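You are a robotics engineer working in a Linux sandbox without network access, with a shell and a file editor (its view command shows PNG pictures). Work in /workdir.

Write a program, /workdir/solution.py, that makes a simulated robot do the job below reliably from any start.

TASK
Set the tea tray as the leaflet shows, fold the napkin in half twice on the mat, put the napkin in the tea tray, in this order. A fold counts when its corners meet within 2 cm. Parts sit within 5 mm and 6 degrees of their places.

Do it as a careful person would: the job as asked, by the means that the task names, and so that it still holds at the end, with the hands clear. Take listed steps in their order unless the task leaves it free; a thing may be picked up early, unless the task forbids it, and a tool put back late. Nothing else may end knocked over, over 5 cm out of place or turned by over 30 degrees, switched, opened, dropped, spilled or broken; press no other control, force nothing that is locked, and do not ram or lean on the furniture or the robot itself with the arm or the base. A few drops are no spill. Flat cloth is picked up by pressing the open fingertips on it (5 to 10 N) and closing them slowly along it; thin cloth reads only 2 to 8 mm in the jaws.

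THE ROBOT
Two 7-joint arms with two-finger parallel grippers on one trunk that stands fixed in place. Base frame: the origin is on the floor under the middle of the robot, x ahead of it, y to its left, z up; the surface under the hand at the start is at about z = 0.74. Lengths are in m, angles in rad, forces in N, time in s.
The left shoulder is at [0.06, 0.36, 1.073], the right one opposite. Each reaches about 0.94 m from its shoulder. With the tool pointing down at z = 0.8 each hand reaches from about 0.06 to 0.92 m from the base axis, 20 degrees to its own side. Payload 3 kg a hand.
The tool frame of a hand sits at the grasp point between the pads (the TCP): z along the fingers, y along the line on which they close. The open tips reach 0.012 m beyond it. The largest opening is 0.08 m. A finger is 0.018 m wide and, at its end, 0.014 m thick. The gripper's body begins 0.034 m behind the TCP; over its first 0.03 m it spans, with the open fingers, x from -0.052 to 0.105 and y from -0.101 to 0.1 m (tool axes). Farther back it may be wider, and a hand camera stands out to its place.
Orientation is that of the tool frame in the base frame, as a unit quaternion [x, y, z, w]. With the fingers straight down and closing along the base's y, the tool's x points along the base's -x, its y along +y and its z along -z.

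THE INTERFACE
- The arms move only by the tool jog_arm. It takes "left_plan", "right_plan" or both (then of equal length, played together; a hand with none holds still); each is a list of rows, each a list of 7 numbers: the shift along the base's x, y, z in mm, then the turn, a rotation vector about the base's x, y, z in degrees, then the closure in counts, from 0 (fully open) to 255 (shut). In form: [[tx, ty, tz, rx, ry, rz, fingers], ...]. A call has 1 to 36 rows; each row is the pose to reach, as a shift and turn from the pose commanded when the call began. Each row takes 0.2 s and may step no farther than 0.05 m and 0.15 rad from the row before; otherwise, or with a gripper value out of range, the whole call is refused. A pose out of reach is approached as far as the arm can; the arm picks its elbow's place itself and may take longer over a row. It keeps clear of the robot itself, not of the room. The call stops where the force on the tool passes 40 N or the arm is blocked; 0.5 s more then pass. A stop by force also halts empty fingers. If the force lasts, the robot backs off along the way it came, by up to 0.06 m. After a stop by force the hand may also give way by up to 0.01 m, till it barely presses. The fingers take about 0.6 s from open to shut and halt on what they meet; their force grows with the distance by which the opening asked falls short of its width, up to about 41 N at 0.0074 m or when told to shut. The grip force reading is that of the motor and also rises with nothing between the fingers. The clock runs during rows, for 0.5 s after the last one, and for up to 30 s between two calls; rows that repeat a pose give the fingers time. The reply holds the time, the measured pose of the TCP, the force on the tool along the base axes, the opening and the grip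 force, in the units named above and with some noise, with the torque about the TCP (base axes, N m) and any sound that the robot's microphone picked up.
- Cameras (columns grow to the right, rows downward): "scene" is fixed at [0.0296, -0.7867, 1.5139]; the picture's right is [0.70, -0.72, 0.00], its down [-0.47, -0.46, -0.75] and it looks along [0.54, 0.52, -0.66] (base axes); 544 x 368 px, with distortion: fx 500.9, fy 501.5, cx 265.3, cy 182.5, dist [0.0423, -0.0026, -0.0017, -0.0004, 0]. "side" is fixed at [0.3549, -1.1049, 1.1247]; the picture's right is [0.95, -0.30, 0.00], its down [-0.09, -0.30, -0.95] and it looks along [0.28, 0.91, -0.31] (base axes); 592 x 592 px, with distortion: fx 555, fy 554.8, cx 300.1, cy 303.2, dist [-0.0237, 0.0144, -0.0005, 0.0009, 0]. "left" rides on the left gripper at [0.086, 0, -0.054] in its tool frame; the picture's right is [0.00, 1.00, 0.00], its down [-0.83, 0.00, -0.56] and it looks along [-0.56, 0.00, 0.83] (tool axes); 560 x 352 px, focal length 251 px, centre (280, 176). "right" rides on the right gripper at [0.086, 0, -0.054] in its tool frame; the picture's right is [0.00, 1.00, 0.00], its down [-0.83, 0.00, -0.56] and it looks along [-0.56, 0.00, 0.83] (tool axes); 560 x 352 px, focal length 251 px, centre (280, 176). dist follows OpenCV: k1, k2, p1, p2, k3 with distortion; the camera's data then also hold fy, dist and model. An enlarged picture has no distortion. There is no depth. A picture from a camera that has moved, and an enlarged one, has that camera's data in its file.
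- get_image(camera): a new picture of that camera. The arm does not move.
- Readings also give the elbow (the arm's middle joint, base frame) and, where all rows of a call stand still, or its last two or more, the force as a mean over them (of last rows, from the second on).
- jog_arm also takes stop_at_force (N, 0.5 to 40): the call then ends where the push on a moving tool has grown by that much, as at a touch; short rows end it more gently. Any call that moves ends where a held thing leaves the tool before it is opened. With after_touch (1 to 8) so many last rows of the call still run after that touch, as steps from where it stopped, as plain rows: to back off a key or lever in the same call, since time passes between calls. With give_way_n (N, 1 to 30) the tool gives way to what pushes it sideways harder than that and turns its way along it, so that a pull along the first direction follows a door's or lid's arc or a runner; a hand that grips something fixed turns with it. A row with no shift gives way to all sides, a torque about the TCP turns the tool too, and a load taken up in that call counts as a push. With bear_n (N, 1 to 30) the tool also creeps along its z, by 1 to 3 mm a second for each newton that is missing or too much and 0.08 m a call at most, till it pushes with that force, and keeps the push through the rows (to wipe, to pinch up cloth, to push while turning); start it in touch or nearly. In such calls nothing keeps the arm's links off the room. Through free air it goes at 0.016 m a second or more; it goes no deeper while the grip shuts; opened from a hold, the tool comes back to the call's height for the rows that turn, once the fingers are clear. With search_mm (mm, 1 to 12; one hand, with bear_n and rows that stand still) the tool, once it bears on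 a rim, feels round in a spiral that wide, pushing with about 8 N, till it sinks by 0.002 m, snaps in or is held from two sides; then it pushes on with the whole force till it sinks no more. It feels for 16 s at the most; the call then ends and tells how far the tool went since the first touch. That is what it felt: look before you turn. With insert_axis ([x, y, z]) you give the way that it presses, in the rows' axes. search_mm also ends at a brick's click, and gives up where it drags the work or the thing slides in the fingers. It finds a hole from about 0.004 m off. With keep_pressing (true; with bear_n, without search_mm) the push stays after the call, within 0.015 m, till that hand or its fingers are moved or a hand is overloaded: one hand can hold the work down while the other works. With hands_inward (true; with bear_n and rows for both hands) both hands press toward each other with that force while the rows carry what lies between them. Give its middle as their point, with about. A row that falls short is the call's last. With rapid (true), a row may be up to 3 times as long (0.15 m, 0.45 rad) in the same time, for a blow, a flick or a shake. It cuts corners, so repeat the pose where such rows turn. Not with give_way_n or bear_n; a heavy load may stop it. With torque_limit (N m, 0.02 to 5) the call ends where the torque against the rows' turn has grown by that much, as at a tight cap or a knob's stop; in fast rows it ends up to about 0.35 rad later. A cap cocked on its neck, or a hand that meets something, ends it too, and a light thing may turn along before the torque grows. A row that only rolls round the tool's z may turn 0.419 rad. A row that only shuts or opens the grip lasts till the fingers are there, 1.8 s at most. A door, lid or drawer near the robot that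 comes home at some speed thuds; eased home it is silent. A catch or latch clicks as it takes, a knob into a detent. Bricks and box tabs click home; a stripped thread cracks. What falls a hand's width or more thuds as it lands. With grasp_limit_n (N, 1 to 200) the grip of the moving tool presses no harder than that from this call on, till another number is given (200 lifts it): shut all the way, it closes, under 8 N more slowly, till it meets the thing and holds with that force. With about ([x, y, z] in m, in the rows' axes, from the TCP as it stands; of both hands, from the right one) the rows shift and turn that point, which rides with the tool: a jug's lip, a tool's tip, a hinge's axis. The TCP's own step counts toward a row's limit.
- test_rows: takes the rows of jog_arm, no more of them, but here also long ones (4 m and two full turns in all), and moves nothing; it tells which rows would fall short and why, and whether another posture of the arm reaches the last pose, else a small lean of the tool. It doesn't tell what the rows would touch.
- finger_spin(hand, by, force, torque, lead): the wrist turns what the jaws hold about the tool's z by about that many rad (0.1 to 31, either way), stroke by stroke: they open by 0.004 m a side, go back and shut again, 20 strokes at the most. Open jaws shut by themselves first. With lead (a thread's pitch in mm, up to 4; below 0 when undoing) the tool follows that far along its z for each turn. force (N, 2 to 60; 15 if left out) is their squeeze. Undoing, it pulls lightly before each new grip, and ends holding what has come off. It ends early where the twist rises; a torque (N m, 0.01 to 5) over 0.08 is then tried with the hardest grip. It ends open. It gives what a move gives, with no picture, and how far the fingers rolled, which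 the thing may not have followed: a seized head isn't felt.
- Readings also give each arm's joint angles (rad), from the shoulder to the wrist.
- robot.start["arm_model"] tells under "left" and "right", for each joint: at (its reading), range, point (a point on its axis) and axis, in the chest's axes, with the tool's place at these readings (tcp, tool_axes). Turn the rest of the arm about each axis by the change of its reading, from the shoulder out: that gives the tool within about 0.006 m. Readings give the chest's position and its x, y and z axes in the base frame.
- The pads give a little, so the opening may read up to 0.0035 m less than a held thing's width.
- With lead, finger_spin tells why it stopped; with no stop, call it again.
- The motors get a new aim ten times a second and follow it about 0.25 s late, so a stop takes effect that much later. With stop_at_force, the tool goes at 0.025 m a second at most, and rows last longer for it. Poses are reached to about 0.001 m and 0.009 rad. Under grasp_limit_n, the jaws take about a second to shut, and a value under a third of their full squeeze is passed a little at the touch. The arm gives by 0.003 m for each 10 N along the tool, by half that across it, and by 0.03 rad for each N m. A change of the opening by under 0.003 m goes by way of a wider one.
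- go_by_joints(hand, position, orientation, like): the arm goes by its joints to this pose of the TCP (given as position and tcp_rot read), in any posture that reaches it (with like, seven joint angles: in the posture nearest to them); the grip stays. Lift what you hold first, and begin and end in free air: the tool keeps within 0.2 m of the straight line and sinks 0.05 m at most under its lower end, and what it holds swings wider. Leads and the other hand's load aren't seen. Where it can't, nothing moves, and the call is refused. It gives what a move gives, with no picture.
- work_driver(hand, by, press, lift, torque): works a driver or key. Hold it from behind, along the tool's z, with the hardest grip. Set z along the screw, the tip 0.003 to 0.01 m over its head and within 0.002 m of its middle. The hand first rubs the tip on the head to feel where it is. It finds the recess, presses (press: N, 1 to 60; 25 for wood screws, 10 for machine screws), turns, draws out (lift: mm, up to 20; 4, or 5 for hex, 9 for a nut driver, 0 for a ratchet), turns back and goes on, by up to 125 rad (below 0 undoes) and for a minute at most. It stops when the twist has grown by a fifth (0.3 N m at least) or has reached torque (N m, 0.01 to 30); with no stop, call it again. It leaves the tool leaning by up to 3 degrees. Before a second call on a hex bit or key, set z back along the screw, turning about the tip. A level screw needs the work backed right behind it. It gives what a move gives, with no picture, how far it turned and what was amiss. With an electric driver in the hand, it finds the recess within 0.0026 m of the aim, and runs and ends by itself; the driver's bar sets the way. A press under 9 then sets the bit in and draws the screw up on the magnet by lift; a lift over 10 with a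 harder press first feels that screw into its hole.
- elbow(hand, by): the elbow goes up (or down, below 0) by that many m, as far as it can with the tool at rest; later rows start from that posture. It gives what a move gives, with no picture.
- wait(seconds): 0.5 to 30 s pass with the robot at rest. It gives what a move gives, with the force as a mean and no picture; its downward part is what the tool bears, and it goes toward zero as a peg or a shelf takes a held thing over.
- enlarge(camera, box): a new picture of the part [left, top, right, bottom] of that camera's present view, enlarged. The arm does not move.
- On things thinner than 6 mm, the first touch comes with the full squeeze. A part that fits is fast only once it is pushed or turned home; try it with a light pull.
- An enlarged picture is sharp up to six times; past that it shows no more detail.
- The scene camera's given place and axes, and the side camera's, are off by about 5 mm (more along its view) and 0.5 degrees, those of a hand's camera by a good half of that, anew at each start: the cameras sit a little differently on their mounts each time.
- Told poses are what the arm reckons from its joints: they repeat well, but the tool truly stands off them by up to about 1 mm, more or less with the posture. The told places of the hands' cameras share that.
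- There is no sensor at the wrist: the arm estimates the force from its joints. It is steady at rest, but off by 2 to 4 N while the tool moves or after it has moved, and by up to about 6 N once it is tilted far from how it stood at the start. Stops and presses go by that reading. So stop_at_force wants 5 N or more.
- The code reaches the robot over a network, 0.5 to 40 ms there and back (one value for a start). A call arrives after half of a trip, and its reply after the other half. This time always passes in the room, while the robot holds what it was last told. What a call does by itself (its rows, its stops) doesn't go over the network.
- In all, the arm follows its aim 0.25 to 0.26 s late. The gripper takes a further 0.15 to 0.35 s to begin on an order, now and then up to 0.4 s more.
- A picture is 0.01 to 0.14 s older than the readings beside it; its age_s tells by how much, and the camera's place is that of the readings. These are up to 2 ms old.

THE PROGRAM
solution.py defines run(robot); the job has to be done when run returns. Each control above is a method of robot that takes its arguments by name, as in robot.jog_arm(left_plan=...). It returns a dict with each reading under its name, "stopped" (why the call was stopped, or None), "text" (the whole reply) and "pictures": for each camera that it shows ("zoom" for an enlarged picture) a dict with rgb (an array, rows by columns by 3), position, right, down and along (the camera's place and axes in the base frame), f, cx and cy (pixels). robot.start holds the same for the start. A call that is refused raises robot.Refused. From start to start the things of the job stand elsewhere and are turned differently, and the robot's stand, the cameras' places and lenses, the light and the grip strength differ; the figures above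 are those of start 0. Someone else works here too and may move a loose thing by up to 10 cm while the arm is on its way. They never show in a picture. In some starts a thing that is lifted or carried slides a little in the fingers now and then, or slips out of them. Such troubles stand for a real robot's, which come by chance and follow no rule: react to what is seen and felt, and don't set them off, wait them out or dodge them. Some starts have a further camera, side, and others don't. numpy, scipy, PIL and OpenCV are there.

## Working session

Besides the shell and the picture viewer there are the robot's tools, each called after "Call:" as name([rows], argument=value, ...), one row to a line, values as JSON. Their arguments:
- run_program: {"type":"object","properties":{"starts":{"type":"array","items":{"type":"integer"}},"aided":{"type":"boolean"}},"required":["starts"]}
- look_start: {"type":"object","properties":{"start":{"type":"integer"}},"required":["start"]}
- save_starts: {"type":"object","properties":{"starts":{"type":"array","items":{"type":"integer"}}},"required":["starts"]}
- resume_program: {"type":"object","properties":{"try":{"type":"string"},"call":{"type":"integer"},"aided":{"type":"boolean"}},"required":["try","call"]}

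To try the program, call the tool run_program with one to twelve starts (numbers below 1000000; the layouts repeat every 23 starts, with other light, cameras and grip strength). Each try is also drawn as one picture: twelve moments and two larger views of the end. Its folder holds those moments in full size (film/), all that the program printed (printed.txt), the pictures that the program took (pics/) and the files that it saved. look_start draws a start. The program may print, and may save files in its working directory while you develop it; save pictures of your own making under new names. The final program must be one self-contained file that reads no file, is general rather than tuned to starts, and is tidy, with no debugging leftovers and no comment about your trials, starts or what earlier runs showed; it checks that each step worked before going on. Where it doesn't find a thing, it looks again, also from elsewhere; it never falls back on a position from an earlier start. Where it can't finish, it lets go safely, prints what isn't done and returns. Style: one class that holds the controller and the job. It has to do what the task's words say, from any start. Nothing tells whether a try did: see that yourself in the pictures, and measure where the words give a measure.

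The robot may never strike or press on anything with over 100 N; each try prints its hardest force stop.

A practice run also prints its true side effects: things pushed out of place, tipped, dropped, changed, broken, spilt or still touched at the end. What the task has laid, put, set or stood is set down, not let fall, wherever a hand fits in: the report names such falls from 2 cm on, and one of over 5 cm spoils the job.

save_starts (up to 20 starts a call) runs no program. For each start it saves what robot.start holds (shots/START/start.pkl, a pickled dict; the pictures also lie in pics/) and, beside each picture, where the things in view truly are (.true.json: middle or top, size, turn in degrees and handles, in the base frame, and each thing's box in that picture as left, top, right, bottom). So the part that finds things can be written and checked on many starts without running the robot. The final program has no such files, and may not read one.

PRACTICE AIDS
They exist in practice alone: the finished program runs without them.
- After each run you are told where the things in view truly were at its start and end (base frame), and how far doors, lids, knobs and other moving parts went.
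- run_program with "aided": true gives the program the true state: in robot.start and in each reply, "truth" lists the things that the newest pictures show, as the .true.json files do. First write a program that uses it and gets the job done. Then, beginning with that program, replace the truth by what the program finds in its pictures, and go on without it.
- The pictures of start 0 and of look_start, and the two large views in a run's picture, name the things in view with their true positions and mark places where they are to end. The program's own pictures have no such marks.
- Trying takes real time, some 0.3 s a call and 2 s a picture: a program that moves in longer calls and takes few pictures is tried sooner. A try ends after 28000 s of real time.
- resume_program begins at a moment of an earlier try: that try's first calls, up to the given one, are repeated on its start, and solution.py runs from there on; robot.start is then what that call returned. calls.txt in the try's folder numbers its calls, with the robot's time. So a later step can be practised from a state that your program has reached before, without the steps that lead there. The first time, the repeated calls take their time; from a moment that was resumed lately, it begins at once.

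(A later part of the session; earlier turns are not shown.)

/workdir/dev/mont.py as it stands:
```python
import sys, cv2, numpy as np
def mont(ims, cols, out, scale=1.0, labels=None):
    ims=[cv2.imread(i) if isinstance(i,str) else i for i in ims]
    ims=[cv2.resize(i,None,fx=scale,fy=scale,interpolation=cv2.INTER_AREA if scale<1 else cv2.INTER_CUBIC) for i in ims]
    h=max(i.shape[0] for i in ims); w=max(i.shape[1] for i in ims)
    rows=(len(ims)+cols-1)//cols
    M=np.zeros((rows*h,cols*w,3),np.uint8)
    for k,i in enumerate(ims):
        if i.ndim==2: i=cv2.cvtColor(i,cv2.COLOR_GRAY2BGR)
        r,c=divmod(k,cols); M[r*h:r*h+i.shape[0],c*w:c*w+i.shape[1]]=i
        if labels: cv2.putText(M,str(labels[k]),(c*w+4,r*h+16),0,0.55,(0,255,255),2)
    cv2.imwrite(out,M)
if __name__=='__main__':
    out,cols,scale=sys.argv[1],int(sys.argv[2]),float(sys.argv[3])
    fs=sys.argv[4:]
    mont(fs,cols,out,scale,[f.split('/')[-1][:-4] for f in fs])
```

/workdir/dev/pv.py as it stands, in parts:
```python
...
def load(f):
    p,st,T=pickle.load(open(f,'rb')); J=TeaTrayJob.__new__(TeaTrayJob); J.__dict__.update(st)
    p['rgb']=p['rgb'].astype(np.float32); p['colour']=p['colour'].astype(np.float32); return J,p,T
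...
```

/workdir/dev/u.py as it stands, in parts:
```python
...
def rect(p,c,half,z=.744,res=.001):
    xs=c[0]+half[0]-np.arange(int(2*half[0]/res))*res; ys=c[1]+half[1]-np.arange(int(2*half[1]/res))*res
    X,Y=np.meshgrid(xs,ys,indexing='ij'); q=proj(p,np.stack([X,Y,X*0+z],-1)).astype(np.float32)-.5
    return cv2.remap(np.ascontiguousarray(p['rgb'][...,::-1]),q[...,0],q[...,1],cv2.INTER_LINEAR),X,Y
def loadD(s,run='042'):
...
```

```bash
cd /workdir; cat src/4_survey.py
```

```text
    # ---------------------------------------------------------------- finding the things

    def survey(self):
        """Finds the mat, the table, the leaflet, the tray and the parts, and how the hand cameras sit."""
        def look(place, z, yaw, lean):
            self.move({hand: [pose(place * vec(1, SIDE[hand]), z, -yaw * SIDE[hand], lean)] for hand in HANDS})
            return [self.picture(hand) for hand in HANDS]

        self.move({hand: [shifted(self.aim[hand], z=max(0, 1.1 - self.aim[hand][2]))] for hand in HANDS})
        pictures = look((0.46, 0.30), 1.2, 0, (-12, 0)) + look((0.58, 0.28), 1.17, 0, (0, 0))
        self.find_table(pictures)
        ahead = np.clip(self.mat[0], 0.5, 0.68)
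        pictures += look((ahead, 0.19), 1.1, 90, (0, 0)) + look((ahead + 0.03, 0.2), 1.07, 170, (15, 0))
        self.calibrate(pictures)
        self.find_leaflet(pictures)
        self.find_loose_things(pictures)

    def overhead(self, pictures, points):
        """The colours at the points, one layer for each picture."""
        return np.array([self.sample(picture, picture["colour"], points) for picture in pictures])

    @staticmethod
    def share(found, colours):
        """In how large a share of the pictures that show a point it passed the test."""
        return found.sum(0) / np.maximum(np.isfinite(colours[..., 0]).sum(0), 1)

    def find_table(self, pictures):
        points = self.plane(vec(0.7, 0), (0.55, 0.9), 0.004, TABLE_Z)
        colours = self.overhead(pictures, points)
        wood = self.morph(self.share(length(colours[..., :2]) < 0.09, colours) > 0.4, cv2.MORPH_OPEN, 2)
        if not wood.any():
            raise RuntimeError("the table was not found")
        self.table = np.percentile(points[wood][:, :2], (0.2, 99.8), axis=0)
        inside = ((points[..., :2] > self.table[0]) & (points[..., :2] < self.table[1])).all(-1)
        blue = self.share(length(colours[..., :2] - MAT_COLOUR) < 0.11, colours) > 0.5
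        mats = self.blobs(self.morph(blue & inside, cv2.MORPH_OPEN, 2), 2000)
        if not mats:
            raise RuntimeError("the mat was not found")
        centre, size, angle = cv2.minAreaRect(points[mats[0]][:, :2].astype(np.float32))
        turns = round(angle / 90)
        self.mat, self.mat_half = vec(*centre, angle - 90 * turns), np.roll(size, turns) / 2 + 0.002
        near_end = self.table[np.argmin(abs(self.table[:, 1] - self.mat[1])), 1]
        self.wall = near_end + 0.025 * np.sign(near_end)

    def calibrate(self, pictures):
        """Fits the mat and both camera mounts so that the mat's edges agree in all pictures."""
        def adopt(values):
            self.mat, self.mat_half = values[:3], values[3:5]
            self.mount = dict(zip(HANDS, values[5:].reshape(2, 6)))
            return self.outline(self.mat, self.mat_half)

        def misses(values):
            points, normals = adopt(values)
            parts = [values[5:] / np.tile([0.003] * 3 + [0.005] * 3, 2), (self.mat_half - MAT_HALF) / 0.0002]
            for picture, good, pixels, z in edges:
                seen = self.on_plane(picture, pixels, z)
                distance = length(at_height(seen, z) - picture["position"])
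                parts.append(((seen - points[good]) * normals[good]).sum(1) / (0.002 * distance))
            return np.concatenate(parts)

        values = np.r_[self.mat, self.mat_half, np.zeros(12)]
        for reach in (0.018, 0.007):
            points, normals = adopt(values)
            offsets, edges = np.linspace(-reach, reach, 61), []
            for picture in pictures:
                z = np.where(((picture["position"][:2] - points) * normals).sum(1) > 0, TABLE_Z, MAT_Z)
                lines = at_height(points[:, None] + offsets[:, None] * normals[:, None], z[:, None])
                colour = self.sample(picture, picture["colour"][..., :2], lines)
                good = (length(colour[:, :8].mean(1) - MAT_COLOUR) < 0.13) & (length(colour[:, -8:].mean(1)) < 0.1)
                light = np.nan_to_num(self.sample(picture, picture["rgb"][..., 0] ** 2.2, lines))[good]
                rising = ndimage.gaussian_filter1d(light, 3, order=1, mode="nearest")
                weights = np.maximum(rising - 0.5 * rising.max(1, keepdims=True), 0) + 1e-9
                found = points[good] + (weights @ offsets / weights.sum(1))[:, None] * normals[good]
                edges.append((picture, good, self.pixels(picture, at_height(found, z[good])), z[good]))
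            scale = np.r_[0.001, 0.001, 0.1, np.full(14, 0.001)]
            values = optimize.least_squares(misses, values, loss="soft_l1", x_scale=scale).x
        adopt(values)

    def find_leaflet(self, pictures):
        """The middle of the leaflet's foot, the way that it faces and its half width."""
        points = self.plane(self.table.mean(0), (self.table[1] - self.table[0]) / 2 - 0.01, 0.003, TABLE_Z)
        colours = self.overhead(pictures, points)
        bare = (length(colours[..., :2]) < 0.1) | (length(colours[..., :2] - MAT_COLOUR) < 0.11)
        paper = (length(colours[..., :2] - PAPER_COLOUR) < 0.1) & (colours[..., 2] > -0.6)
        off_mat = (abs((points[..., :2] - self.mat[:2]) @ axes(self.mat[2]).T) > self.mat_half).any(-1)
        sheet = (self.share(paper, colours) > 0.3) & (self.share(bare, colours) < 0.26) & off_mat
        sheets = self.blobs(self.morph(self.morph(sheet, cv2.MORPH_CLOSE, 2), cv2.MORPH_OPEN, 2), 600)
        if not sheets:
            raise RuntimeError("the leaflet was not found")
        hull = cv2.convexHull(points[sheets[0]][:, :2].astype(np.float32))[:, 0].astype(float)
        facing = heading(self.mat[:2] - hull.mean(0))
        angles = 180 * round(facing / 180) + np.arange(-30, 30, 0.5)
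        cloud = points[sheets[0]][:, :2]
        fronts = cloud @ unit(angles).T
        foot = fronts > np.percentile(fronts, 99.7, axis=0) - 0.012
        best = np.argmax(foot.sum(0))
        frame = axes(angles[best])
        ends = np.percentile(cloud[foot[:, best]] @ frame[1], (0, 100))
        middle = vec(np.percentile(fronts[:, best], 99.7) + 0.002, ends.mean()) @ frame
        self.leaflet = vec(*middle, angles[best], max(0.21, np.diff(ends)[0] / 2))

    def leaflet_pixels(self, picture):
        """The pixels that the leaflet covers."""
        back = (LEAFLET_TOP_Z - TABLE_Z) * np.tan(LEAFLET_SLOPE)
        section = [(0.004, TABLE_Z), (0.01 - back, LEAFLET_TOP_Z + 0.005), (-0.02 - back, LEAFLET_TOP_Z + 0.005),
                   (-LEAFLET_DEPTH, TABLE_Z)]
        corners = np.array([at_height(self.leaflet[:2] + vec(front, side * (self.leaflet[3] + 0.008)) @ axes(self.leaflet[2]), z)
                            for front, z in section for side in (-1, 1)])
        shares = np.linspace(0, 1, 12)[:, None, None, None]
        points = (shares * corners[:, None] + (1 - shares) * corners).reshape(-1, 3)
        origin, frame = self.camera(picture)
        points = points[(points - origin) @ frame[:, 2] > 0.02]
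        mask = np.zeros(picture["clear"].shape, np.uint8)
        if len(points):
            cv2.fillConvexPoly(mask, cv2.convexHull(self.pixels(picture, points).astype(np.int32)), 1)
        return mask > 0

    def find_loose_things(self, pictures):
        if not self.find_tray(pictures):
            raise RuntimeError("the tray was not found")
        self.tray_hand = "left" if self.tray[1] > 0 else "right"
        for name in [name for name in PARTS if not self.seated(name)]:
            sightings = list(filter(None, (self.find_part(picture, name) for picture in pictures)))
            self.parts.pop(name, None)
            if sightings:
                places = np.array([foot for _, foot in sightings])
                agree = length(places[:, None] - places) < 0.015
                best = np.argmax(agree @ [score for score, _ in sightings])
                self.parts[name] = np.median(places[agree[best]], 0)
        points = self.plane(self.mat, self.mat_half + 0.1, 0.004, MAT_Z + 0.01)
        seen = np.array([self.sample(picture, self.napkin_pixels(picture), points) for picture in pictures])
        cloth = self.blobs(self.share(seen > 0.5, seen[..., None]) > 0.55)
        if cloth:
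            self.napkin = points[cloth[0]][::5, :2]

    def napkin_pixels(self, picture):
        """The pixels that show the napkin: its red checks and the white between them."""
        red, blue = picture["colour"][..., 0], picture["colour"][..., 1]
        scale = picture["f"] / (picture["position"][2] - MAT_Z)
        checks = (red > 0.38) & (blue > 0.08) & ~self.leaflet_pixels(picture)
        near = self.morph(checks, cv2.MORPH_DILATE, np.ceil(0.016 * scale))
        cloth = checks | (near & (blue > 0.14) & (red - 0.5 * blue > -0.37))
        return self.morph(self.morph(cloth, cv2.MORPH_CLOSE, np.ceil(0.002 * scale)), cv2.MORPH_OPEN, np.ceil(0.002 * scale))

    def find_tray(self, pictures):
        """Looks for the tray anywhere on the table."""
        step = 0.005
        points = self.plane(self.table.mean(0), (self.table[1] - self.table[0]) / 2 + 0.05, step, POCKET_RIM_Z)
        colours = self.overhead(pictures, points)
        red, blue = colours[..., 0], colours[..., 1]
        brown = (red > -0.03) & (red < 0.45) & (blue > -0.5) & ((red + blue > 0.11) | (red > 0.15))
        evidence = self.share(brown, colours) - 0.4 * np.isfinite(red).any(0)
        offsets = self.plane(vec(0, 0), (0.22, 0.22), step, 0)[..., :2]
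        guesses = []
        for angle in range(0, 90, 4):
            shape = (abs(offsets @ axes(angle).T) < TRAY_HALF.mean()).all(-1)
            scores = signal.fftconvolve(evidence, shape, "same")
            guesses.append((scores.max(), *points.reshape(-1, 3)[scores.argmax(), :2], angle))
        guess = vec(*max(guesses)[1:])
        nearest = sorted(pictures, key=lambda p: -np.isfinite(self.sample(p, p["clear"], self.plane(guess, TRAY_HALF, 0.02, TABLE_Z))).sum()
                         / length(p["position"] - at_height(guess, TABLE_Z)) ** 0.5)
        fits = [self.fit_tray(nearest[0], guess + vec(0, 0, turn), 0.024, 6) for turn in (0, 90, 180, 270)]
        score, place = max(fits, key=lambda fit: fit[0])
        if score > 0.3:
            self.place_tray(place)
        return score > 0.3

    def place_tray(self, place):
        """Takes the tray's new place; the parts in its pockets go with it."""
        inside = [name for name in PARTS if self.seated(name)]
        self.tray = place
        self.parts.update({name: at_height(self.pocket(name), TRAY_FLOOR_Z) for name in inside})

    def fit_tray(self, picture, guess, reach, swing):
        """Lays the tray's rim and pockets on the picture's edges; returns how well they fit, and where."""
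        rim, rim_normals = self.outline(vec(0, 0, 0), TRAY_HALF - 0.0005, 20)
        ring = unit(np.arange(0, 360, 12))
        points = np.concatenate([rim] + [pocket + (radius + 0.0017) * ring for radius, _, pocket in PARTS.values()]
                                + [np.c_[np.full(20, 0.0695), np.linspace(-0.125, 0.125, 20)]])
        normals = np.concatenate([rim_normals] + [ring] * len(PARTS) + [np.tile([1.0, 0.0], (20, 1))])
        z = np.where(np.arange(len(points)) < len(rim), TRAY_RIM_Z, POCKET_RIM_Z)
        standing = [[*(foot + UP * share * PARTS[name][1]), 1.25 * PARTS[name][0]] for name, foot in self.parts.items()
                    for share in (0.3, 0.8) if name not in self.load.values()]
        if standing:
            picture = dict(picture, clear=picture["clear"] & ~self.hidden(picture, np.array(standing)))
        scale = picture["f"] / length(picture["position"] - at_height(guess, TABLE_Z))

        def scores(places, light, gap):
            cos, sin = unit(places[:, 2]).T[..., None]
            sides = [np.stack([places[:, :1] + x * cos - y * sin, places[:, 1:2] + x * sin + y * cos], -1)
                     for x, y in ((points + gap * normals).T, (points - gap * normals).T)]
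            outer, inner = (self.sample(picture, light, at_height(side, z)) for side in sides)
            steps = np.tanh(abs(outer - inner) / 0.15)
            return np.nansum(steps, 1) / np.maximum(np.isfinite(steps).sum(1), 60)

        best = guess
        for blur, reach, swing in ((0.0015, reach, swing), (0.001, 0.004, 1.5), (0.0006, 0.0012, 0.4)):
            light = cv2.GaussianBlur(np.log(picture["rgb"].mean(2) + 4), (0, 0), max(0.6, blur * scale))
            shifts = np.linspace(-reach, reach, 2 * max(4, int(reach / 0.002)) + 1)
            places = best + np.stack(grid(shifts, shifts, np.linspace(-swing, swing, 2 * max(4, int(swing)) + 1)), -1)
            found = scores(places, light, max(1.5 * blur, 0.8 / scale))
            best = places[np.argmax(found)]
        return found.max(), best

    def pocket(self, name):
        return self.tray[:2] + vec(*PARTS[name][2]) @ axes(self.tray[2])

    @staticmethod
    def part_pixels(picture, name):
        """The pixels that have the part's colour, and those that may be it with a sheen on it."""
        red, blue, _ = np.moveaxis(picture["colour"], -1, 0)
        own = {"tea caddy": (red < -0.4) & (blue < 0.13),
               "sugar tin": (blue < -0.21) & (abs(red) < 0.2),
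               "milk powder tin": (abs(red + 0.12) < 0.1) & (abs(blue - 0.245) < 0.115),
               "enamel cup": red > 0.25}[name]
        offsets, towards = picture["colour"][..., :2] - PAPER_COLOUR, PART_COLOURS[name] - PAPER_COLOUR
        shares = np.clip(offsets @ towards / (towards @ towards + 1e-6), 0, 1)
        return own, own | (length(offsets - shares[..., None] * towards) < 0.12)

    def find_part(self, picture, name, near=None, reach=0.14):
        """Where the picture shows that part standing upright, found by its round top: (score, foot) or None."""
        radius, height, _ = PARTS[name]
        own, shiny = self.part_pixels(picture, name)
        printed = self.leaflet_pixels(picture)
        if name in self.parts:
            printed &= ~self.hidden(picture, np.array([[*(self.parts[name] + UP * height), radius + 0.01]]))
        points = self.plane(self.table.mean(0), (self.table[1] - self.table[0]) / 2, 0.0025, MAT_Z + height)
        disc = cv2.getStructuringElement(cv2.MORPH_ELLIPSE, (2 * int(radius / 0.0025) - 3,) * 2)

        def filled(mask, drop):
            found = self.sample(picture, mask & ~printed, points - UP * drop)
            seen, inside = (cv2.filter2D(np.float32(layer), -1, disc / disc.sum()) for layer in (found >= 0, found > 0.5))
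            return inside / np.maximum(seen, 0.75)

        coloured = np.maximum(filled(own, 0), filled(own, 0.6 * height))
        likely, matt = filled(own, 0) > 0.86, name in ("tea caddy", "sugar tin")
        if matt or reach < 0.02:
            likely |= (filled(shiny, 0) > 0.7) & (coloured > 0.25)
        if near is not None:
            likely &= length(points[..., :2] - near[:2]) < reach
        if not likely.any():
            return None
        scale = picture["f"] / (picture["position"][2] - MAT_Z - height)
        logs = cv2.GaussianBlur(np.log(picture["rgb"] + 4), (0, 0), max(0.6, 0.0006 * scale))
        ring, gap = unit(np.arange(0, 360, 7.5)), max(0.001, 1 / scale)

        def scores(circles, z):
            outer, inner, around = (at_height(circles[:, None, :2] + (circles[:, None, 2:] + by) * ring, z)
                                    for by in (gap, -gap, 0.006))
            steps = np.tanh(abs(self.sample(picture, logs, outer) - self.sample(picture, logs, inner)).max(-1) / 0.25)
            behind = normed(circles[:, :2] - picture["position"][:2]) @ ring.T > 0.1
            spill = np.nan_to_num(self.sample(picture, own, around)) * behind
            facing = np.clip((normed(picture["position"] - inner)[..., :2] * ring).sum(-1) / 0.3 - 0.3, 0, 1)
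            bare = facing * np.nan_to_num(1 - self.sample(picture, own, inner - UP * 0.5 * height))
            return np.nansum(steps - 0.7 * spill - 0.9 * matt * bare, 1) / np.maximum(np.isfinite(steps).sum(1), 40)

        some = slice(None, None, 1 + likely.sum() // 20000)
        circles = at_height(points[likely][some], radius - 0.0007)
        best = circles[np.argmax(scores(circles, MAT_Z + height) + 0.15 * coloured[likely][some])]
        floor = self.ground(best[:2])
        for span in (0.006, 0.0012):
            shifts = np.linspace(-span, span, 13)
            circles = best + np.stack(grid(shifts, shifts, np.linspace(-0.001, 0.001, 5)), -1)
            found = scores(circles, floor + height)
            best = circles[np.argmax(found)]
        return (found.max(), at_height(best, floor)) if found.max() > 0.4 else None

    def ground(self, xy):
        """The height on which a part stands at that place."""
        if self.tray is not None and (abs((xy - self.tray[:2]) @ axes(self.tray[2]).T) < TRAY_HALF).all():
            return TRAY_FLOOR_Z
        return MAT_Z if (abs((xy - self.mat[:2]) @ axes(self.mat[2]).T) < self.mat_half).all() else TABLE_Z
```

```bash
cd /workdir; cat src/5_tins.py; cat dev/build.sh dev/tail.py dev/x1.py dev/pv.py dev/off.py
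```

```text
    # ---------------------------------------------------------------- setting the tray

    def set_tray(self):
        for _ in range(3):
            for name in PARTS:
                self.seat(name)
            if self.tray_is_set():
                return
        raise RuntimeError("the parts do not stay in their pockets")

    def seated(self, name):
        return name in self.parts and length(self.parts[name][:2] - self.pocket(name)) < 0.0055

    def tray_is_set(self):
        """Looks at the tray, from more sides if need be; a part that doesn't show in its pocket counts as lost."""
        unseen = set(PARTS)
        for shift in ((0.05, 0), (0.1, 0.09), (0.1, -0.09)):
            picture = self.look_at_tray(shift)
            unseen = {name for name in unseen if not self.find_part(picture, name, self.pocket(name), 0.006)}
            if not unseen:
                return True
        self.parts = {name: foot for name, foot in self.parts.items() if name not in unseen}
        return False

    def seat(self, name):
        """Brings one part into its pocket, by way of a free spot if the hand at the tray can't reach it."""
        for attempt in range(12):
            if name not in self.parts:
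                self.search(attempt)
            elif self.seated(name):
                return
            else:
                hand, target = self.tray_hand, at_height(self.pocket(name), TRAY_FLOOR_Z)
                room, hold, grip = self.plan_carry(hand, name, target)
                far = length(self.parts[name][:2] - SHOULDER[hand][:2]) > 0.74
                if room < 0.003 or (far and abs(hold[1]) > 15) or self.parts[name][1] * SIDE[hand] < -0.26:
                    target = self.relay_spot(name)
                    options = [(*self.plan_carry(side, name, target), side) for side in HANDS
                               if self.parts[name][1] * SIDE[side] > -0.26]
                    room, hold, grip, hand = max(options, key=lambda option: option[0])
                if room < -0.008:
                    del self.parts[name]
                elif self.pick(hand, name, grip):
                    self.put(hand, name, hold, target)
        raise RuntimeError(f"the {name} is not in its pocket")

    def search(self, attempt=0):
        """Looks over the whole table again for the tray and the loose parts, from another side at each attempt."""
        pictures, yaw = [], (0, -35, 35)[attempt % 3]
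        for ahead, lean in ((0.46, -14), (0.6, 0)):
            self.travel({hand: pose((ahead, 0.29 * SIDE[hand]), 1.17, yaw * SIDE[hand], (lean, 0)) for hand in HANDS})
            pictures += [self.picture(hand) for hand in HANDS]
        self.find_loose_things(pictures)

    def look_at_tray(self, shift=(0.0, 0.0)):
        """Finds the tray anew, looking at a point that is shifted from its middle; returns the picture."""
        for attempt in range(3):
            picture = self.view([self.tray_hand], self.tray[:2] + shift @ axes(self.tray[2]), 0.2, 0.44, enlarged=False)
            score, place = self.fit_tray(picture, self.tray, 0.006, 2)
            if score > 0.5:
                self.place_tray(place)
            if score > 0.5 or self.find_tray([picture]):
                return picture
            self.search(attempt)
        raise RuntimeError("the tray was not found")

    def grips(self, hand, name, foot, depths, tilts, spare):
        """Grips on the part standing at `foot`, by depth, tilt and yaw, and the room that each leaves."""
        radius, height, _ = PARTS[name]
        depth, tilt, yaw = np.meshgrid(depths, tilts, np.arange(-210, 211, 7.5), indexing="ij")
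        poses = pose(foot, foot[2] + height - depth, yaw, tilt[..., None] * unit(yaw), min(80, 2000 * radius + spare))
        room = np.minimum(self.slack({hand: poses}, [name]), self.slack({hand: shifted(poses, z=0.06)}, [name]))
        palm = 0.031 - depth * np.cos(np.radians(tilt)) - radius * abs(np.sin(np.radians(tilt)))
        return poses, np.where(palm > 0.002, np.minimum(room, 0.02), -1)

    def plan_carry(self, hand, name, target):
        """The hold (depth, tilt) that suits both where the part stands and the target, its room, and the grip."""
        depths, tilts = vec(0.012, 0.016, 0.02), np.arange(-40, 41, 5.0)
        poses, here = self.grips(hand, name, self.parts[name], depths, tilts, 20)
        _, there = self.grips(hand, name, target, depths, tilts, 12)
        yaws = poses[0, 0, :, 3]
        room = np.minimum(here[..., None], there[..., None, :])
        worth = (room + 0.15 * (here[..., None] + there[..., None, :]) + 0.5 * depths[:, None, None, None]
                 - 0.0002 * abs(tilts + 2)[:, None, None]
                 - 1.5e-5 * (abs(yaws[:, None] - yaws) + abs(yaws[:, None] - self.aim[hand][3])))
        best = np.unravel_index(np.argmax(worth), worth.shape)
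        return room[best], (depths[best[0]], tilts[best[1]]), poses[best[:3]]

    def relay_spot(self, name):
        """A free and level spot that both hands reach."""
        radius, height, _ = PARTS[name]
        spots = self.plane(self.table.mean(0), (self.table[1] - self.table[0]) / 2 - 0.06, 0.02, TABLE_Z).reshape(-1, 3)
        spots = spots[abs(spots[:, 1]) < 0.23]
        mat_edge = (abs((spots[:, :2] - self.mat[:2]) @ axes(self.mat[2]).T) - self.mat_half).max(1)
        free = self.room(spots + UP * 0.02, [name]) - radius - 0.025
        if len(self.napkin):
            free = np.minimum(free, length(spots[:, None, :2] - self.napkin).min(1) - radius - 0.025)
        keep = (abs(mat_edge) > radius + 0.006) & (free > -0.015) & (length(spots - self.parts[name]) > 0.04)
        spots, free = spots[keep], free[keep]
        if not len(spots):
            raise RuntimeError("there is no free spot on the table")
        yaws = np.arange(-180, 181, 30)
        poses = pose(spots[:, None], TABLE_Z + height - 0.016, yaws)
        reach = [self.slack({hand: poses}, [name]).max(1) for hand in HANDS]
        far = np.max([length(spots[:, :2] - SHOULDER[hand][:2]) for hand in HANDS], 0)
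        worth = np.minimum(free, 0.025) + np.minimum(np.min(reach, 0), 0.02) - 0.03 * abs(far - 0.62)
        spot = spots[np.argmax(worth)]
        return at_height(spot, self.ground(spot[:2]))

    def sight(self, hand, grip, above, z, angle):
        """A pose above the grip from which the camera sees the place under it, at height z, at that angle to the tool."""
        high, tilt = shifted(grip, z=above), grip[4:6] @ unit(grip[3])
        eye = self.turn(high).apply(CAMERA_PLACE)
        ahead = -eye[:2] @ unit(grip[3]) - (high[2] + eye[2] - z) * np.tan(np.radians(angle + tilt))
        shares = np.linspace(0, 1, 9)
        options = shifted(high, shares[:, None] * ahead * unit(grip[3]))
        return self.within_reach(hand, options[np.argmax(np.minimum(self.slack({hand: options}), 0.008) + 0.01 * shares)])

    def pick(self, hand, name, grip):
        """Looks at the part from above it, takes it and lifts it; tells whether the hand has it."""
        (radius, height, _), expected = PARTS[name], self.parts[name]
        goals = {hand: self.sight(hand, grip, 0.1, expected[2] + height, 16)}
        if length(self.aim[OTHER[hand]][:2] - grip[:2]) < 0.3:
            goals[OTHER[hand]] = self.rest(OTHER[hand])
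        self.travel(goals, low=0.86)
        found = self.find_part(self.picture(hand), name, expected)
        if not found:
            del self.parts[name]
            return False
        self.parts[name], moved = found[1], found[1] - expected
        if length(moved) > 0.008:
            return False
        grip = shifted(grip, moved, moved[2])
        if self.move({hand: [shifted(grip, z=0.075), shifted(grip, z=0.04)]}, 0.12) or self.move({hand: [grip]}, 0.05):
            self.rise([hand])
            return False
        self.set_fingers({hand: 0}, grasp_limit_n=22)
        if abs(self.width(hand) - 2 * radius) > 0.007:
            self.set_fingers({hand: 80})
            self.rise([hand])
            return False
        self.load[hand] = name
        self.move({hand: [shifted(self.aim[hand], z=0.025)]}, 0.05)
        return self.still_holds(hand)

    def still_holds(self, hand):
        """Tells whether the hand still has its part; if not, the part counts as lost."""
        name = self.load[hand]
        if abs(self.width(hand) - 2 * PARTS[name][0]) < 0.007:
            return True
        self.load[hand] = None
        self.parts.pop(name, None)
        self.rise([hand], 0.05)
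        self.set_fingers({hand: 80})
        return False

    def hold_over(self, hand, name, hold, target):
        """The pose in which the held part stands on the target."""
        poses, room = self.grips(hand, name, target, *hold, 12)
        return shifted(poses.reshape(-1, 7)[np.argmax(room - 1.5e-5 * abs(poses[..., 3] - self.aim[hand][3]))], opening=0)

    def carry(self, hand, goal, hold):
        """Takes the held part to the goal over the other parts; tells whether the hand still has it."""
        goals = {hand: goal}
        if length(self.aim[OTHER[hand]][:2] - goal[:2]) < 0.35:
            goals[OTHER[hand]] = self.rest(OTHER[hand])
        self.travel(goals, 0.18, 0.83 + PARTS[self.load[hand]][1] - hold[0])
        return self.still_holds(hand)

    def put(self, hand, name, hold, target):
        """Sets the held part down at the target, which is its pocket or a free spot."""
        if target[2] == TRAY_FLOOR_Z:
            if self.insert(hand, name, hold):
                return self.release(hand, name, at_height(self.pocket(name), TRAY_FLOOR_Z))
            target = self.relay_spot(name) if self.load[hand] else None
        if self.load[hand]:
            down = self.hold_over(hand, name, hold, target)
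            if self.carry(hand, shifted(down, z=0.09), hold):
                if not self.move({hand: [shifted(down, z=0.025)]}, 0.09):
                    self.touch(hand, down[2] - 0.006)
                if self.still_holds(hand):
                    self.release(hand, name, target)
        return None

    def insert(self, hand, name, hold):
        """Lowers the held part into its pocket, feeling round for it if it lands on the rim; tells whether it is in."""
        for _ in range(3):
            down = self.hold_over(hand, name, hold, at_height(self.pocket(name), TRAY_FLOOR_Z))
            if not self.carry(hand, self.sight(hand, down, 0.13, POCKET_RIM_Z, 12), hold):
                return False
            score, place = self.fit_tray(self.picture(hand), self.tray, 0.006, 2)
            if score < 0.5:
                self.look_at_tray()
                continue
            self.place_tray(place)
            down = self.hold_over(hand, name, hold, at_height(self.pocket(name), TRAY_FLOOR_Z))
            if not self.carry(hand, shifted(down, z=0.085), hold):
                return False
            if not self.move({hand: [shifted(down, z=0.03)]}, 0.06):
                self.touch(hand, down[2] - 0.004)
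                met = self.aim[hand][2]
                if 0.007 < met - down[2] < 0.028:
                    self.play({hand: np.array([self.aim[hand]] * 4)}, bear_n=7, search_mm=4, insert_axis=[0, 0, -1])
                if self.aim[hand][2] < max(down[2] + 0.007, met - 0.01):
                    return self.still_holds(hand)
            self.rise([hand])
            if not self.still_holds(hand):
                return False
        return False

    def release(self, hand, name, foot):
        """Lets go of the part, rises and sees that it stayed; one that clings to a finger is pressed off."""
        radius, height, _ = PARTS[name]
        self.set_fingers({hand: 2000 * radius + 12})
        down = self.aim[hand]
        self.load[hand], self.parts[name] = None, foot
        for _ in range(3):
            self.rise([hand], 0.075)
            picture = self.picture(hand)
            if self.find_part(picture, name, foot, 0.008):
                return
            between = self.plane(self.aim[hand], (0.008, 0.008), 0.004, self.aim[hand][2] - 0.015) - at_height(radius * unit(down[3]), 0)
            if not np.nanmean(self.sample(dict(picture, clear=picture["clear"] | True), self.part_pixels(picture, name)[0], between)) > 0.8:
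                break
            self.move({hand: [shifted(down, z=0.02)]}, 0.05)
            self.touch(hand, down[2] - 0.009, 22)
        if foot[2] != TRAY_FLOOR_Z:
            del self.parts[name]
#!/bin/bash
cd /workdir; cat src/[0-8]*.py > dev/clean.py; cat dev/clean.py dev/tail.py "$@" > solution.py; python3 -c "import ast;ast.parse(open('solution.py').read())"; wc -l dev/clean.py


# ======== development tail
import pickle, traceback, time as _time
np.set_printoptions(precision=4,suppress=True,linewidth=200)
def _log(*a): open('log.txt','a').write(' '.join(map(str,a))+'\n')
def _fmt(v):
    if isinstance(v,np.ndarray): return str(np.round(v,4).tolist()) if v.size<=10 else f'<{v.shape}>'
    if isinstance(v,dict): return '<pic>' if 'rgb' in v else '{'+', '.join(f'{k}:{_fmt(x)}' for k,x in v.items())+'}'
    if isinstance(v,(list,tuple)): return '['+', '.join(map(_fmt,v[:8]))+']'
    if isinstance(v,(float,np.floating)): return f'{v:.4f}'
    return str(v)
_depth=[0]; _T={}; _n=[0]; _stack=[]
def _trace(name):
    f=getattr(TeaTrayJob,name)
    def g(s,*a,**k):
        _log(f"{s.now['time']:6.1f} #{getattr(s,'_calls',0)} "+'  '*_depth[0]+name,_fmt(a),_fmt(k) if k else ''); _depth[0]+=1; _stack.append(name)
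        try: r=f(s,*a,**k)
        finally: _depth[0]-=1; _stack.pop()
        if r is not None: _log('        '+'  '*_depth[0]+'-> '+name,_fmt(r))
        return r
    setattr(TeaTrayJob,name,g)
_call=TeaTrayJob.call
def _call2(s,control,**k):
    r=_call(s,control,**k); s._calls=getattr(s,'_calls',0)+1
    for t in r.get('truth') or []: _T[t['name']+('T' if 'top' in t else '')]=t
    hs=[h for h in HANDS if h+'_plan' in k]
    if control=='jog_arm':
        extra=[l for l in r['text'].split('\n') if not l.startswith(('time','left_','right_','chest','stops so far')) and 'joints allow' not in l and 'head pan' not in l and l.strip()]
        if extra or 'bear_n' in k or 'grasp_limit_n' in k:
            _log('          '+'  '*_depth[0]+'.',' '.join(f"{h[0]}{s.now[h+'_position']} F{s.now[h+'_force']} w{s.width(h)} g{s.now[h+'_finger_force']}" for h in hs),' / '.join('touch' if 'as much as' in e else e[:200] for e in extra))
    return r
TeaTrayJob.call=_call2
_pic=TeaTrayJob.picture
def _pic2(s,hand,around=None):
    p=_pic(s,hand,around); _n[0]+=1
    name=f"p{_n[0]:03d}_{'_'.join(_stack[-2:])}"
    st={k:v for k,v in s.__dict__.items() if k not in('robot','now')}; st['now']={k:v for k,v in s.now.items() if k not in('pictures','truth','arm_model')}
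    pickle.dump((dict(p,rgb=p['rgb'].astype(np.uint8),colour=p['colour'].astype(np.float16)),st,dict(_T)),open(name+'.pkl','wb'))
    t=_T.get('napkin'); _log('          '+'  '*_depth[0]+'pic',name,hand,(f"open {t['lies_open']} {t['own_corners']}" if t and CLOTH_LOG else ''))
    return p
TeaTrayJob.picture=_pic2
CLOTH_LOG=False
for _name in 'survey set_tray seat search look_at_tray tray_is_set pick put insert release'.split(): _trace(_name)
def run(robot):
    job=TeaTrayJob(robot)
    try: job.run()
    except Exception as e: _log(''.join(l for l in traceback.format_tb(e.__traceback__) if ', in g\n' not in l)[-900:],repr(e)); print(repr(e))
    _log('END',job.now['time'],_fmt(job.parts),_fmt(job.tray))
def run(robot):
    J=TeaTrayJob(robot); h='right'; rng=np.random.default_rng(1)
    def st():
        J.call('get_image',camera=h); return [t for t in J.now['truth'] if t['name']=='sugar tin'][0]
    J.aim[h][6]=71; home=J.aim[h].copy(); J.set_fingers({h:80}); t=st()
    for F in (30,14,200):
        out=[]
        for i in range(16):
            c=vec(*t['centre'][:2]); yaw=home[3]+rng.uniform(-30,30); d=rng.choice([.012,.016,.02])
            off=vec(rng.uniform(-.002,.002),np.clip(rng.uniform(-.005,.005),-.005,.005))@axes(yaw)
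            g=pose(c+off,.795-d,yaw,opening=71); J.move({h:[g]})
            J.play({h:np.array([shifted(g,opening=0)]*4)},grasp_limit_n=F); w=J.width(h); f=J.now[h+'_finger_force']
            J.set_fingers({h:75}); t=st(); e=(vec(*t['centre'][:2])-g[:2])@unit(yaw+90)
            out.append(f"{w*1000:.1f}/{f:.0f}/{e*1000:.0f}")
            if abs(e)>.007:
                J.play({h:np.array([J.aim[h]]*6)},bear_n=15); J.move({h:[shifted(g,opening=75)]}); t=st()
        print(F,*out)
import sys; sys.path.insert(0,'/workdir/dev')
from off import *
def load(f):
    p,st,T=pickle.load(open(f,'rb')); J=TeaTrayJob.__new__(TeaTrayJob); J.__dict__.update(st)
    p['rgb']=p['rgb'].astype(np.float32); p['colour']=p['colour'].astype(np.float32); return J,p,T
def find(run,s,n): return sorted(glob.glob(f'/workdir/runs/{run}_start{s}/p{int(n):03d}_*.pkl'))[0]
def draw(J,p,cloth,t=None,half=(.25,.28),res=.0012,c=None):
    if c is None: c=(cloth['inside'].min(0)+cloth['inside'].max(0))/2
    P=J.plane(c,half,res,.745)[::-1,::-1]; im=np.ascontiguousarray(np.nan_to_num(J.sample(p,p['rgb'],P))[...,::-1].astype(np.uint8))
    Q=lambda q: tuple(np.round(((P[0,0,:2]-np.array(q[:2]))/res)[::-1]).astype(int).tolist())
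    if cloth:
        m=(J.read(cloth,P[...,:2])[...,0]>.5).astype(np.uint8); cv2.drawContours(im,cv2.findContours(m,0,1)[0],-1,(160,160,0),1)
        for tip,d in cloth['tips']: cv2.line(im,Q(tip),Q(tip-.012*d),(255,0,255),1)
        for k in cloth['corners']:
            for e,w in zip(k['edges'],k['walks']):
                cv2.line(im,Q(k['at']),Q(k['at']+.03*e),(0,255,0),1)
                for q in w[1:]: cv2.circle(im,Q(q),2,(0,255,0),-1)
            cv2.putText(im,f"{k['score']:.2f}"+''.join('WR'[int(b>0)] for b in k['begins']),Q(k['at']+[.012,.02]),0,.42,(0,255,0),1)
    if t:
        for q in t['own_corners']: cv2.circle(im,Q(q),6,(0,255,255),1)
    return im,Q
if __name__=='__main__':
    run,cols,scale=sys.argv[1],int(sys.argv[2]),float(sys.argv[3]); ims=[];lab=[]
    for a in sys.argv[4:]:
        s,ns=a.split(':')
        for n in ns.split(','):
            f=find(run,s,n); J,p,T=load(f); im=bgr(p); im[~p['clear']]=im[~p['clear']]*.6+[60,0,0]
            ims.append(cv2.resize(im,None,fx=min(560/im.shape[1],352/im.shape[0]),fy=min(560/im.shape[1],352/im.shape[0]))); lab.append(s+' '+f.split('/')[-1][1:-4])
    mont(ims,cols,'/workdir/dev/a.png',scale,lab)
import sys; sys.path.insert(0,'/workdir/dev')
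from u import *
import time
def build(files=None):
    src=''.join(open(f).read() for f in sorted(glob.glob('/workdir/src/[0-8]*.py')))
    G={}; exec(compile(src,'sol','exec'),G); return G
G=build(); globals().update({k:v for k,v in G.items() if not k.startswith('__')})
class Fake:
    def __init__(s,start): s.start=start
def pics(J,D,names):
    out=[]; aims=None
    for d in D:
        if d[0]=='move': aims=d[1]
        if d[0] in names and d[1] in HANDS:
            J.now.update(d[4]); J.aim={h:aims[h].copy() for h in HANDS}; p=J.develop(d[1],d[2]); p['name']=d[0]+d[1][0]; out.append(p)
    return out
def bgr(p): return np.ascontiguousarray(p['rgb'][...,::-1].astype(np.uint8))
```

```bash
cd /workdir; cat dev/oldp.py dev/u.py; ls dev/old; python3 - <<'E'
import json,glob
f=sorted(glob.glob('shots/9/pics/*scene*.true.json'))[0]
d=json.load(open(f))
for t in (d if isinstance(d,list) else d['things'] if 'things' in d else d.values()):
    if 'napkin' in str(t.get('name','')): print(json.dumps(t)[:2500])
E
ls runs | tail -12; df -h /workdir | tail -1
```

```text
from pv import *
def old(f):
    d=pickle.load(open('/workdir/runs/'+f+'.pkl','rb')); raw,t=(d[0],d[1]) if isinstance(d,(tuple,list)) else (d,None)
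    J=TeaTrayJob.__new__(TeaTrayJob); J.mount={h:np.zeros(6) for h in HANDS}; J.leaflet=vec(5,5,0,.2); J.tray=None;J.parts={}
    rgb=np.asarray(raw['rgb'],np.float32); logs=np.log(cv2.GaussianBlur(rgb,(0,0),.9)+4)
    col=np.dstack([logs[...,0]-logs[...,1],logs[...,2]-logs[...,1],logs[...,1]])
    m=col[col[...,0]<0.0]; mm=np.median(m[m[:,1]>np.percentile(m[:,1],50)],0); wood=mm-[*MAT_COLOUR,-.9]
    p=dict(hand='left',tool=np.eye(3),position=vec(*raw['position']),axes=np.array([raw['right'],raw['down'],raw['along']]).T,f=raw['f'],centre=vec(raw['cx'],raw['cy']),rgb=rgb,colour=col-wood,clear=np.ones(rgb.shape[:2],bool))
    return J,p,[x for x in t if x['name']=='napkin'][0]
if __name__=='__main__':
    ims=[];lab=[]
    for f in sys.argv[1:]:
        J,p,t=old(f); c=np.mean(t['own_corners'],0); t0=time.time(); cl=J.flatten(p,c,.4); m=J.blobs(cl['layers'][...,0]>.5)[0]; J.describe(cl,ndimage.binary_fill_holes(m))
        ims.append(draw(J,p,cl,t)[0]); lab.append(f"{f} {cl['area']/.33**2:.2f} {time.time()-t0:.1f}s")
    mont(ims,4,'a.png',.9,lab)
import pickle,numpy as np,sys,cv2,glob,json
sys.path.insert(0,'/workdir/dev')
from mont import mont
np.set_printoptions(precision=4,suppress=True,linewidth=170)
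def proj(p,P):
    d=np.asarray(P)-p['position']; z=d@np.array(p['along'])
    return np.stack([p['cx']+p['f']*(d@np.array(p['right']))/z,p['cy']+p.get('fy',p['f'])*(d@np.array(p['down']))/z],-1)
def rect(p,c,half,z=.744,res=.001):
    xs=c[0]+half[0]-np.arange(int(2*half[0]/res))*res; ys=c[1]+half[1]-np.arange(int(2*half[1]/res))*res
    X,Y=np.meshgrid(xs,ys,indexing='ij'); q=proj(p,np.stack([X,Y,X*0+z],-1)).astype(np.float32)-.5
    return cv2.remap(np.ascontiguousarray(p['rgb'][...,::-1]),q[...,0],q[...,1],cv2.INTER_LINEAR),X,Y
def loadD(s,run='042'):
    D=pickle.load(open(f'/workdir/runs/{run}_start{s}/D.pkl','rb'))
    T={}
    for t in D[0][1]['truth']: T[t['name']+('T' if 'top' in t else '')]=t
    P={}
    for d in D:
        if d[0] in('start','move'): continue
        P.setdefault(d[0]+d[1][0],[]).append(d[2])
        for t in d[3] or []: T.setdefault(t['name']+('T' if 'top' in t else ''),t)
    return D,T,P
GOOD=(0,1,5,10,13,15,16,19,20)
e1.py
e2.py
e3.py
e4.py
e5.py
e6.py
e7.py
{"name": "napkin", "centre": [0.502, 0.113, 0.76], "corners": [[0.637, 0.076, 0.746], [0.448, 0.207, 0.744], [0.394, 0.153, 0.759], [0.543, -0.033, 0.744]], "top_z": 0.802, "own_corners": [[0.448, 0.207, 0.744], [0.479, 0.094, 0.744], [0.543, -0.033, 0.744], [0.547, 0.193, 0.744]], "lies_open": 0.31, "box": [198, 172, 264, 224]}
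044_start17
045_start17
046_start17
047_start17
048_start14
048_start17
048_start2
048_start21
048_start3
048_start4
048_start7
048_start8
/dev/vda        252G  4.4G   77G   6% /
```

```bash
cd /workdir; wc -l dev/base.py dev/f*.py dev/k0.py; cat dev/f2.py | head -80; cat dev/k0.py | head -80
```

```text
  162 dev/base.py
   35 dev/f0.py
   29 dev/f1.py
   21 dev/f2.py
   57 dev/k0.py
  304 total
def run(robot):
    s=F(robot); m=s.m
    a=2.4; RL,RR=ori(-180+a,-14,a),ori(180+a,22,a); W={'left':44,'right':44}; G={h:255*(1-W[h]/80) for h in W}
    def shots(n):
        s.log(n); s.save(s.pic('right'),n)
    s.go(right=[((.42,-.1,.95),ori(90),G['right']),((.42,0,.92),RR),((.455,.084,.85),)],left=[((.6,.35,1.0),ori(-90),G['left']),((.6,.35,1.0),RL),((.65,.091,.87),)])
    xl,xr=.616,.4625
    s.go(left=[((xl,.091,.79),)],right=[((xr,.084,.79),)])
    for h in SH: s.touch(h,6)
    shots('down')
    s.play({h:[(s.pos(h),s.rot(h),min(255,G[h]+(255-G[h])*i/7)) for i in range(1,10)] for h in SH},bear_n=7,insert_axis=[0,0,-1])
    shots('pinched')
    if min(s.st[h+'_gripper_width'] for h in SH)<.0008 or s.st['stopped']: return
    y=.088; 
    def two(*w,**k): s.smooth(left=[((xl,y,z),RL) for y,z in w],right=[((xr,y-.006,z),RR) for y,z in w],**k)
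    two((y,.90),(y-.02,.94),(y-.10,.94),speed=.07,hold=3); shots('hang')
    two((y-.04,.89),(y+.09,.785),(y+.14,.77),speed=.07); shots('landed')
    s.play({h:[(s.pos(h)+[0,.002*i,0],s.rot(h),255-i*20) for i in range(1,7)] for h in SH})
    s.rise()
    s.go(left=[((.6,.35,.95),ori(-90))],right=[((.45,.05,.95),ori(90))])
    s.look('fold2')
import cv2, numpy as np, pickle
from scipy.spatial.transform import Rotation
HANDS=('left','right'); SIDE={'left':1,'right':-1}
def vec(*a): return np.array(a,float)
def unit(d): return vec(np.cos(np.radians(d)),np.sin(np.radians(d)))
def wrap(a,c=0,per=360): return (a-c+per/2)%per-per/2+c
def pose(xy,z,yaw=0,lean=(0,0),w=80): return vec(xy[0],xy[1],z,yaw,lean[0],lean[1],w)
def turn(q):
    q=np.atleast_2d(q); o=np.zeros(len(q))
    return Rotation.from_rotvec(np.c_[q[:,5],-q[:,4],o],degrees=True)*Rotation.from_rotvec(np.c_[o,o,q[:,3]],degrees=True)*Rotation.from_quat([0,1,0,0])
class K:
    def __init__(s,robot):
        s.robot=robot; s.now=dict(robot.start); s.aim={h:vec(*s.now[h+'_position'],0,0,0,80) for h in HANDS}; s.n=0; s.D=[]
    def call(s,name,**kw):
        r=getattr(s.robot,name)(**kw); s.now.update(r); return r
    def move(s,ways,speed=.2,**kw):
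        keys={h:np.array([s.aim[h],*w]) for h,w in ways.items()}
        dur=np.max([np.maximum(np.linalg.norm(np.diff(k[:,:3],axis=0),axis=1)/speed,(np.abs(np.diff(k[:,3]))**2+np.linalg.norm(np.diff(k[:,4:6],axis=0),axis=1)**2)**.5/36) for k in keys.values()],0)+1e-3
        T=np.r_[0,np.cumsum(dur)]; n=int(np.ceil(T[-1]/.2)); t=np.arange(1,n+1)/n*T[-1]
        rows={h:np.array([np.interp(t,T,c) for c in k.T]).T for h,k in keys.items()}
        for a in range(0,n,36):
            plans={}
            for h,r in rows.items():
                r=r[a:a+36]
                plans[h+'_plan']=np.c_[(r[:,:3]-s.now[h+'_position'])*1000,(turn(r)*Rotation.from_quat(s.now[h+'_tcp_rot']).inv()).as_rotvec(degrees=True),np.round(255*(1-r[:,6]/80))].tolist()
                s.aim[h]=r[-1]
            r=s.call('jog_arm',**plans,**kw)
            if r['stopped']: print(r['stopped'])
        s.D.append(('move',{h:s.aim[h].copy() for h in HANDS},{k:v for k,v in s.now.items() if k not in('pictures','truth')}))
    def shot(s,name,*cams):
        for c in cams:
            r=s.call('get_image',camera=c); s.D.append((name,c,r['pictures'][c],r.get('truth'),{k:v for k,v in s.now.items() if k not in('pictures','truth')}))
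def run(robot):
    s=K(robot); T={t['name']+('T' if 'top' in t else ''):t for t in robot.start['truth']}
    s.D.append(('start',robot.start))
    s.move({h:[pose(s.aim[h],1.12),pose((.42,.30*SIDE[h]),1.2)] for h in HANDS}); s.shot('s1',*HANDS)
    for d in s.D[-2:]: T.update({t['name']+('T' if 'top' in t else ''):t for t in d[3]})
    s.move({h:[pose((.52,.32*SIDE[h]),1.16,0,(-28,0))] for h in HANDS}); s.shot('s2',*HANDS,'scene')
    for d in s.D[-3:]: T.update({t['name']+('T' if 'top' in t else ''):t for t in d[3]})
    m=vec(*T['matT']['top'][:2]); c=vec(min(m[0],.68),m[1]*.5)
    s.move({h:[pose(c+[0,.17*SIDE[h]],1.08,-90*SIDE[h],(0,0))] for h in HANDS}); s.shot('c1',*HANDS)
    s.move({h:[pose(c+[0.03,.19*SIDE[h]],1.04,-180*SIDE[h],(15,0))] for h in HANDS}); s.shot('c2',*HANDS)
    ts='left' if T['tea tray']['centre'][1]>0 else 'right'; o='left' if ts=='right' else 'right'
    tr=vec(*T['tea tray']['centre'][:2]); pk=tr+.11*unit(T['tea tray']['yaw'])
    tins=[vec(*T[n]['centre'][:2]) for n in('tea caddy','sugar tin','milk powder tin','enamel cup')]
    s.move({h:[pose((.55,.33*SIDE[h]),1.1,0)] for h in HANDS})
    s.move({ts:[pose(tr-[.04,0],1.02,0,(-10,0))],o:[pose(np.mean(tins,0)-[.06,0],1.05,0,(-5,0))]}); s.shot('t1',*HANDS)
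    for k,t in enumerate(tins):
        s.move({ts:[pose(pk-[.03,0],.95-.025*k,-30*k*SIDE[ts])],o:[pose(t-[.04,0],.93)]}); s.shot('t2',*HANDS)
    s.move({h:[pose((.55,.35*SIDE[h]),1.1,0)] for h in HANDS})
    if m[0]<.7:
        for q in([(.7,.14),.88,-90,(0,0)],[(.72,0),.88,-90,(10,-10)],[(.5,-.2),.9,-45,(10,-12)],[(.45,.1),1.22,-90,(0,0)],[(.3,.2),1.09,-90,(0,0)],[(.35,0),.86,-180,(0,-20)],[(.6,.2),.86,80,(0,0)]):
            s.move({'left':[pose(*q)]})
    else:
        for q in([(.7,.14),1.0,-90,(0,0)],[(.7,.1),.88,-90,(0,0)],[(.72,0),.88,-90,(10,-10)],[(.76,.04),.88,-90,(20,-5)],[(.66,.1),1.22,-90,(30,-10)],[(.62,.0),.9,-180,(0,-20)],[(.65,.2),.9,80,(0,0)]):
            s.move({'left':[pose(*q)]})
    pickle.dump(s.D,open('D.pkl','wb'))
```

```bash
cd /workdir; python3 - <<'E'
import json,glob,numpy as np
for s in range(23):
    f=sorted(glob.glob(f'shots/{s}/pics/*scene*.true.json'))[0]
    d=json.load(open(f)); L=d if isinstance(d,list) else d['things']
    T={t['name']:t for t in L}
    t=T.get('napkin'); m=T.get('mat') or {}
    c=np.array(t['own_corners'])
    print(s,t['centre'][:2],'top',t['top_z'],'open',t['lies_open'],'cz',c[:,2].tolist(),'mat',(m.get('top') or m.get('centre'))[:2],m.get('yaw'))
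E
ls runs | awk -F_ '{print $1}' | uniq -c | tr '\n' ' '
```

```text
0 [0.58, 0.03] top 0.818 open 0.24 cz [0.744, 0.744, 0.773, 0.747] mat [0.57, 0.045] -90.0
1 [0.728, -0.033] top 0.809 open 0.29 cz [0.745, 0.744, 0.745, 0.744] mat [0.73, -0.045] 90.0
2 [0.714, -0.052] top 0.806 open 0.28 cz [0.744, 0.744, 0.749, 0.744] mat [0.73, -0.095] 90.0
      1 003       4 004       1 005       2 006       5 007       4 008       4 009       1 010       1 011       1 012       1 013       1 014       1 015       1 016       1 017       1 018       1 019       1 020       1 021       1 022       1 023       1 024       1 025       1 026       1 027       1 028       1 029       1 030       1 031       1 032       1 033       1 034       1 035       1 036       1 037       1 038       1 039       1 040       1 041      12 042      12 043       1 044       1 045       1 046       1 047       8 048 Traceback (most recent call last):
  File "<stdin>", line 8, in <module>
TypeError: 'NoneType' object is not subscriptable
```

```bash
cd /workdir/dev; cat > t7.py <<'E'
from pv import *
ims=[];lab=[]
for s in (0,1,5,10,13,15,16,19):
    D,T,P=loadD(s); t=T['napkin']; c=np.array(t['centre'][:2])
    best=min([p for k in('c1l','c1r','c2l','c2r') for p in P[k]],key=lambda p:np.linalg.norm(np.array(p['position'][:2])-c))
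    im,X,Y=rect(best,c,(.2,.2),res=.001)
    im=np.ascontiguousarray(im)
    for q in t['own_corners']: cv2.circle(im,(int((Y[0,0]-q[1])/.001),int((X[0,0]-q[0])/.001)),7,(0,255,255),1)
    ims.append(im); lab.append(f"{s} {t['lies_open']} {t['top_z']}")
mont(ims,4,'a.png',1,lab)
E
python3 t7.py
```

```text
(no output)
```

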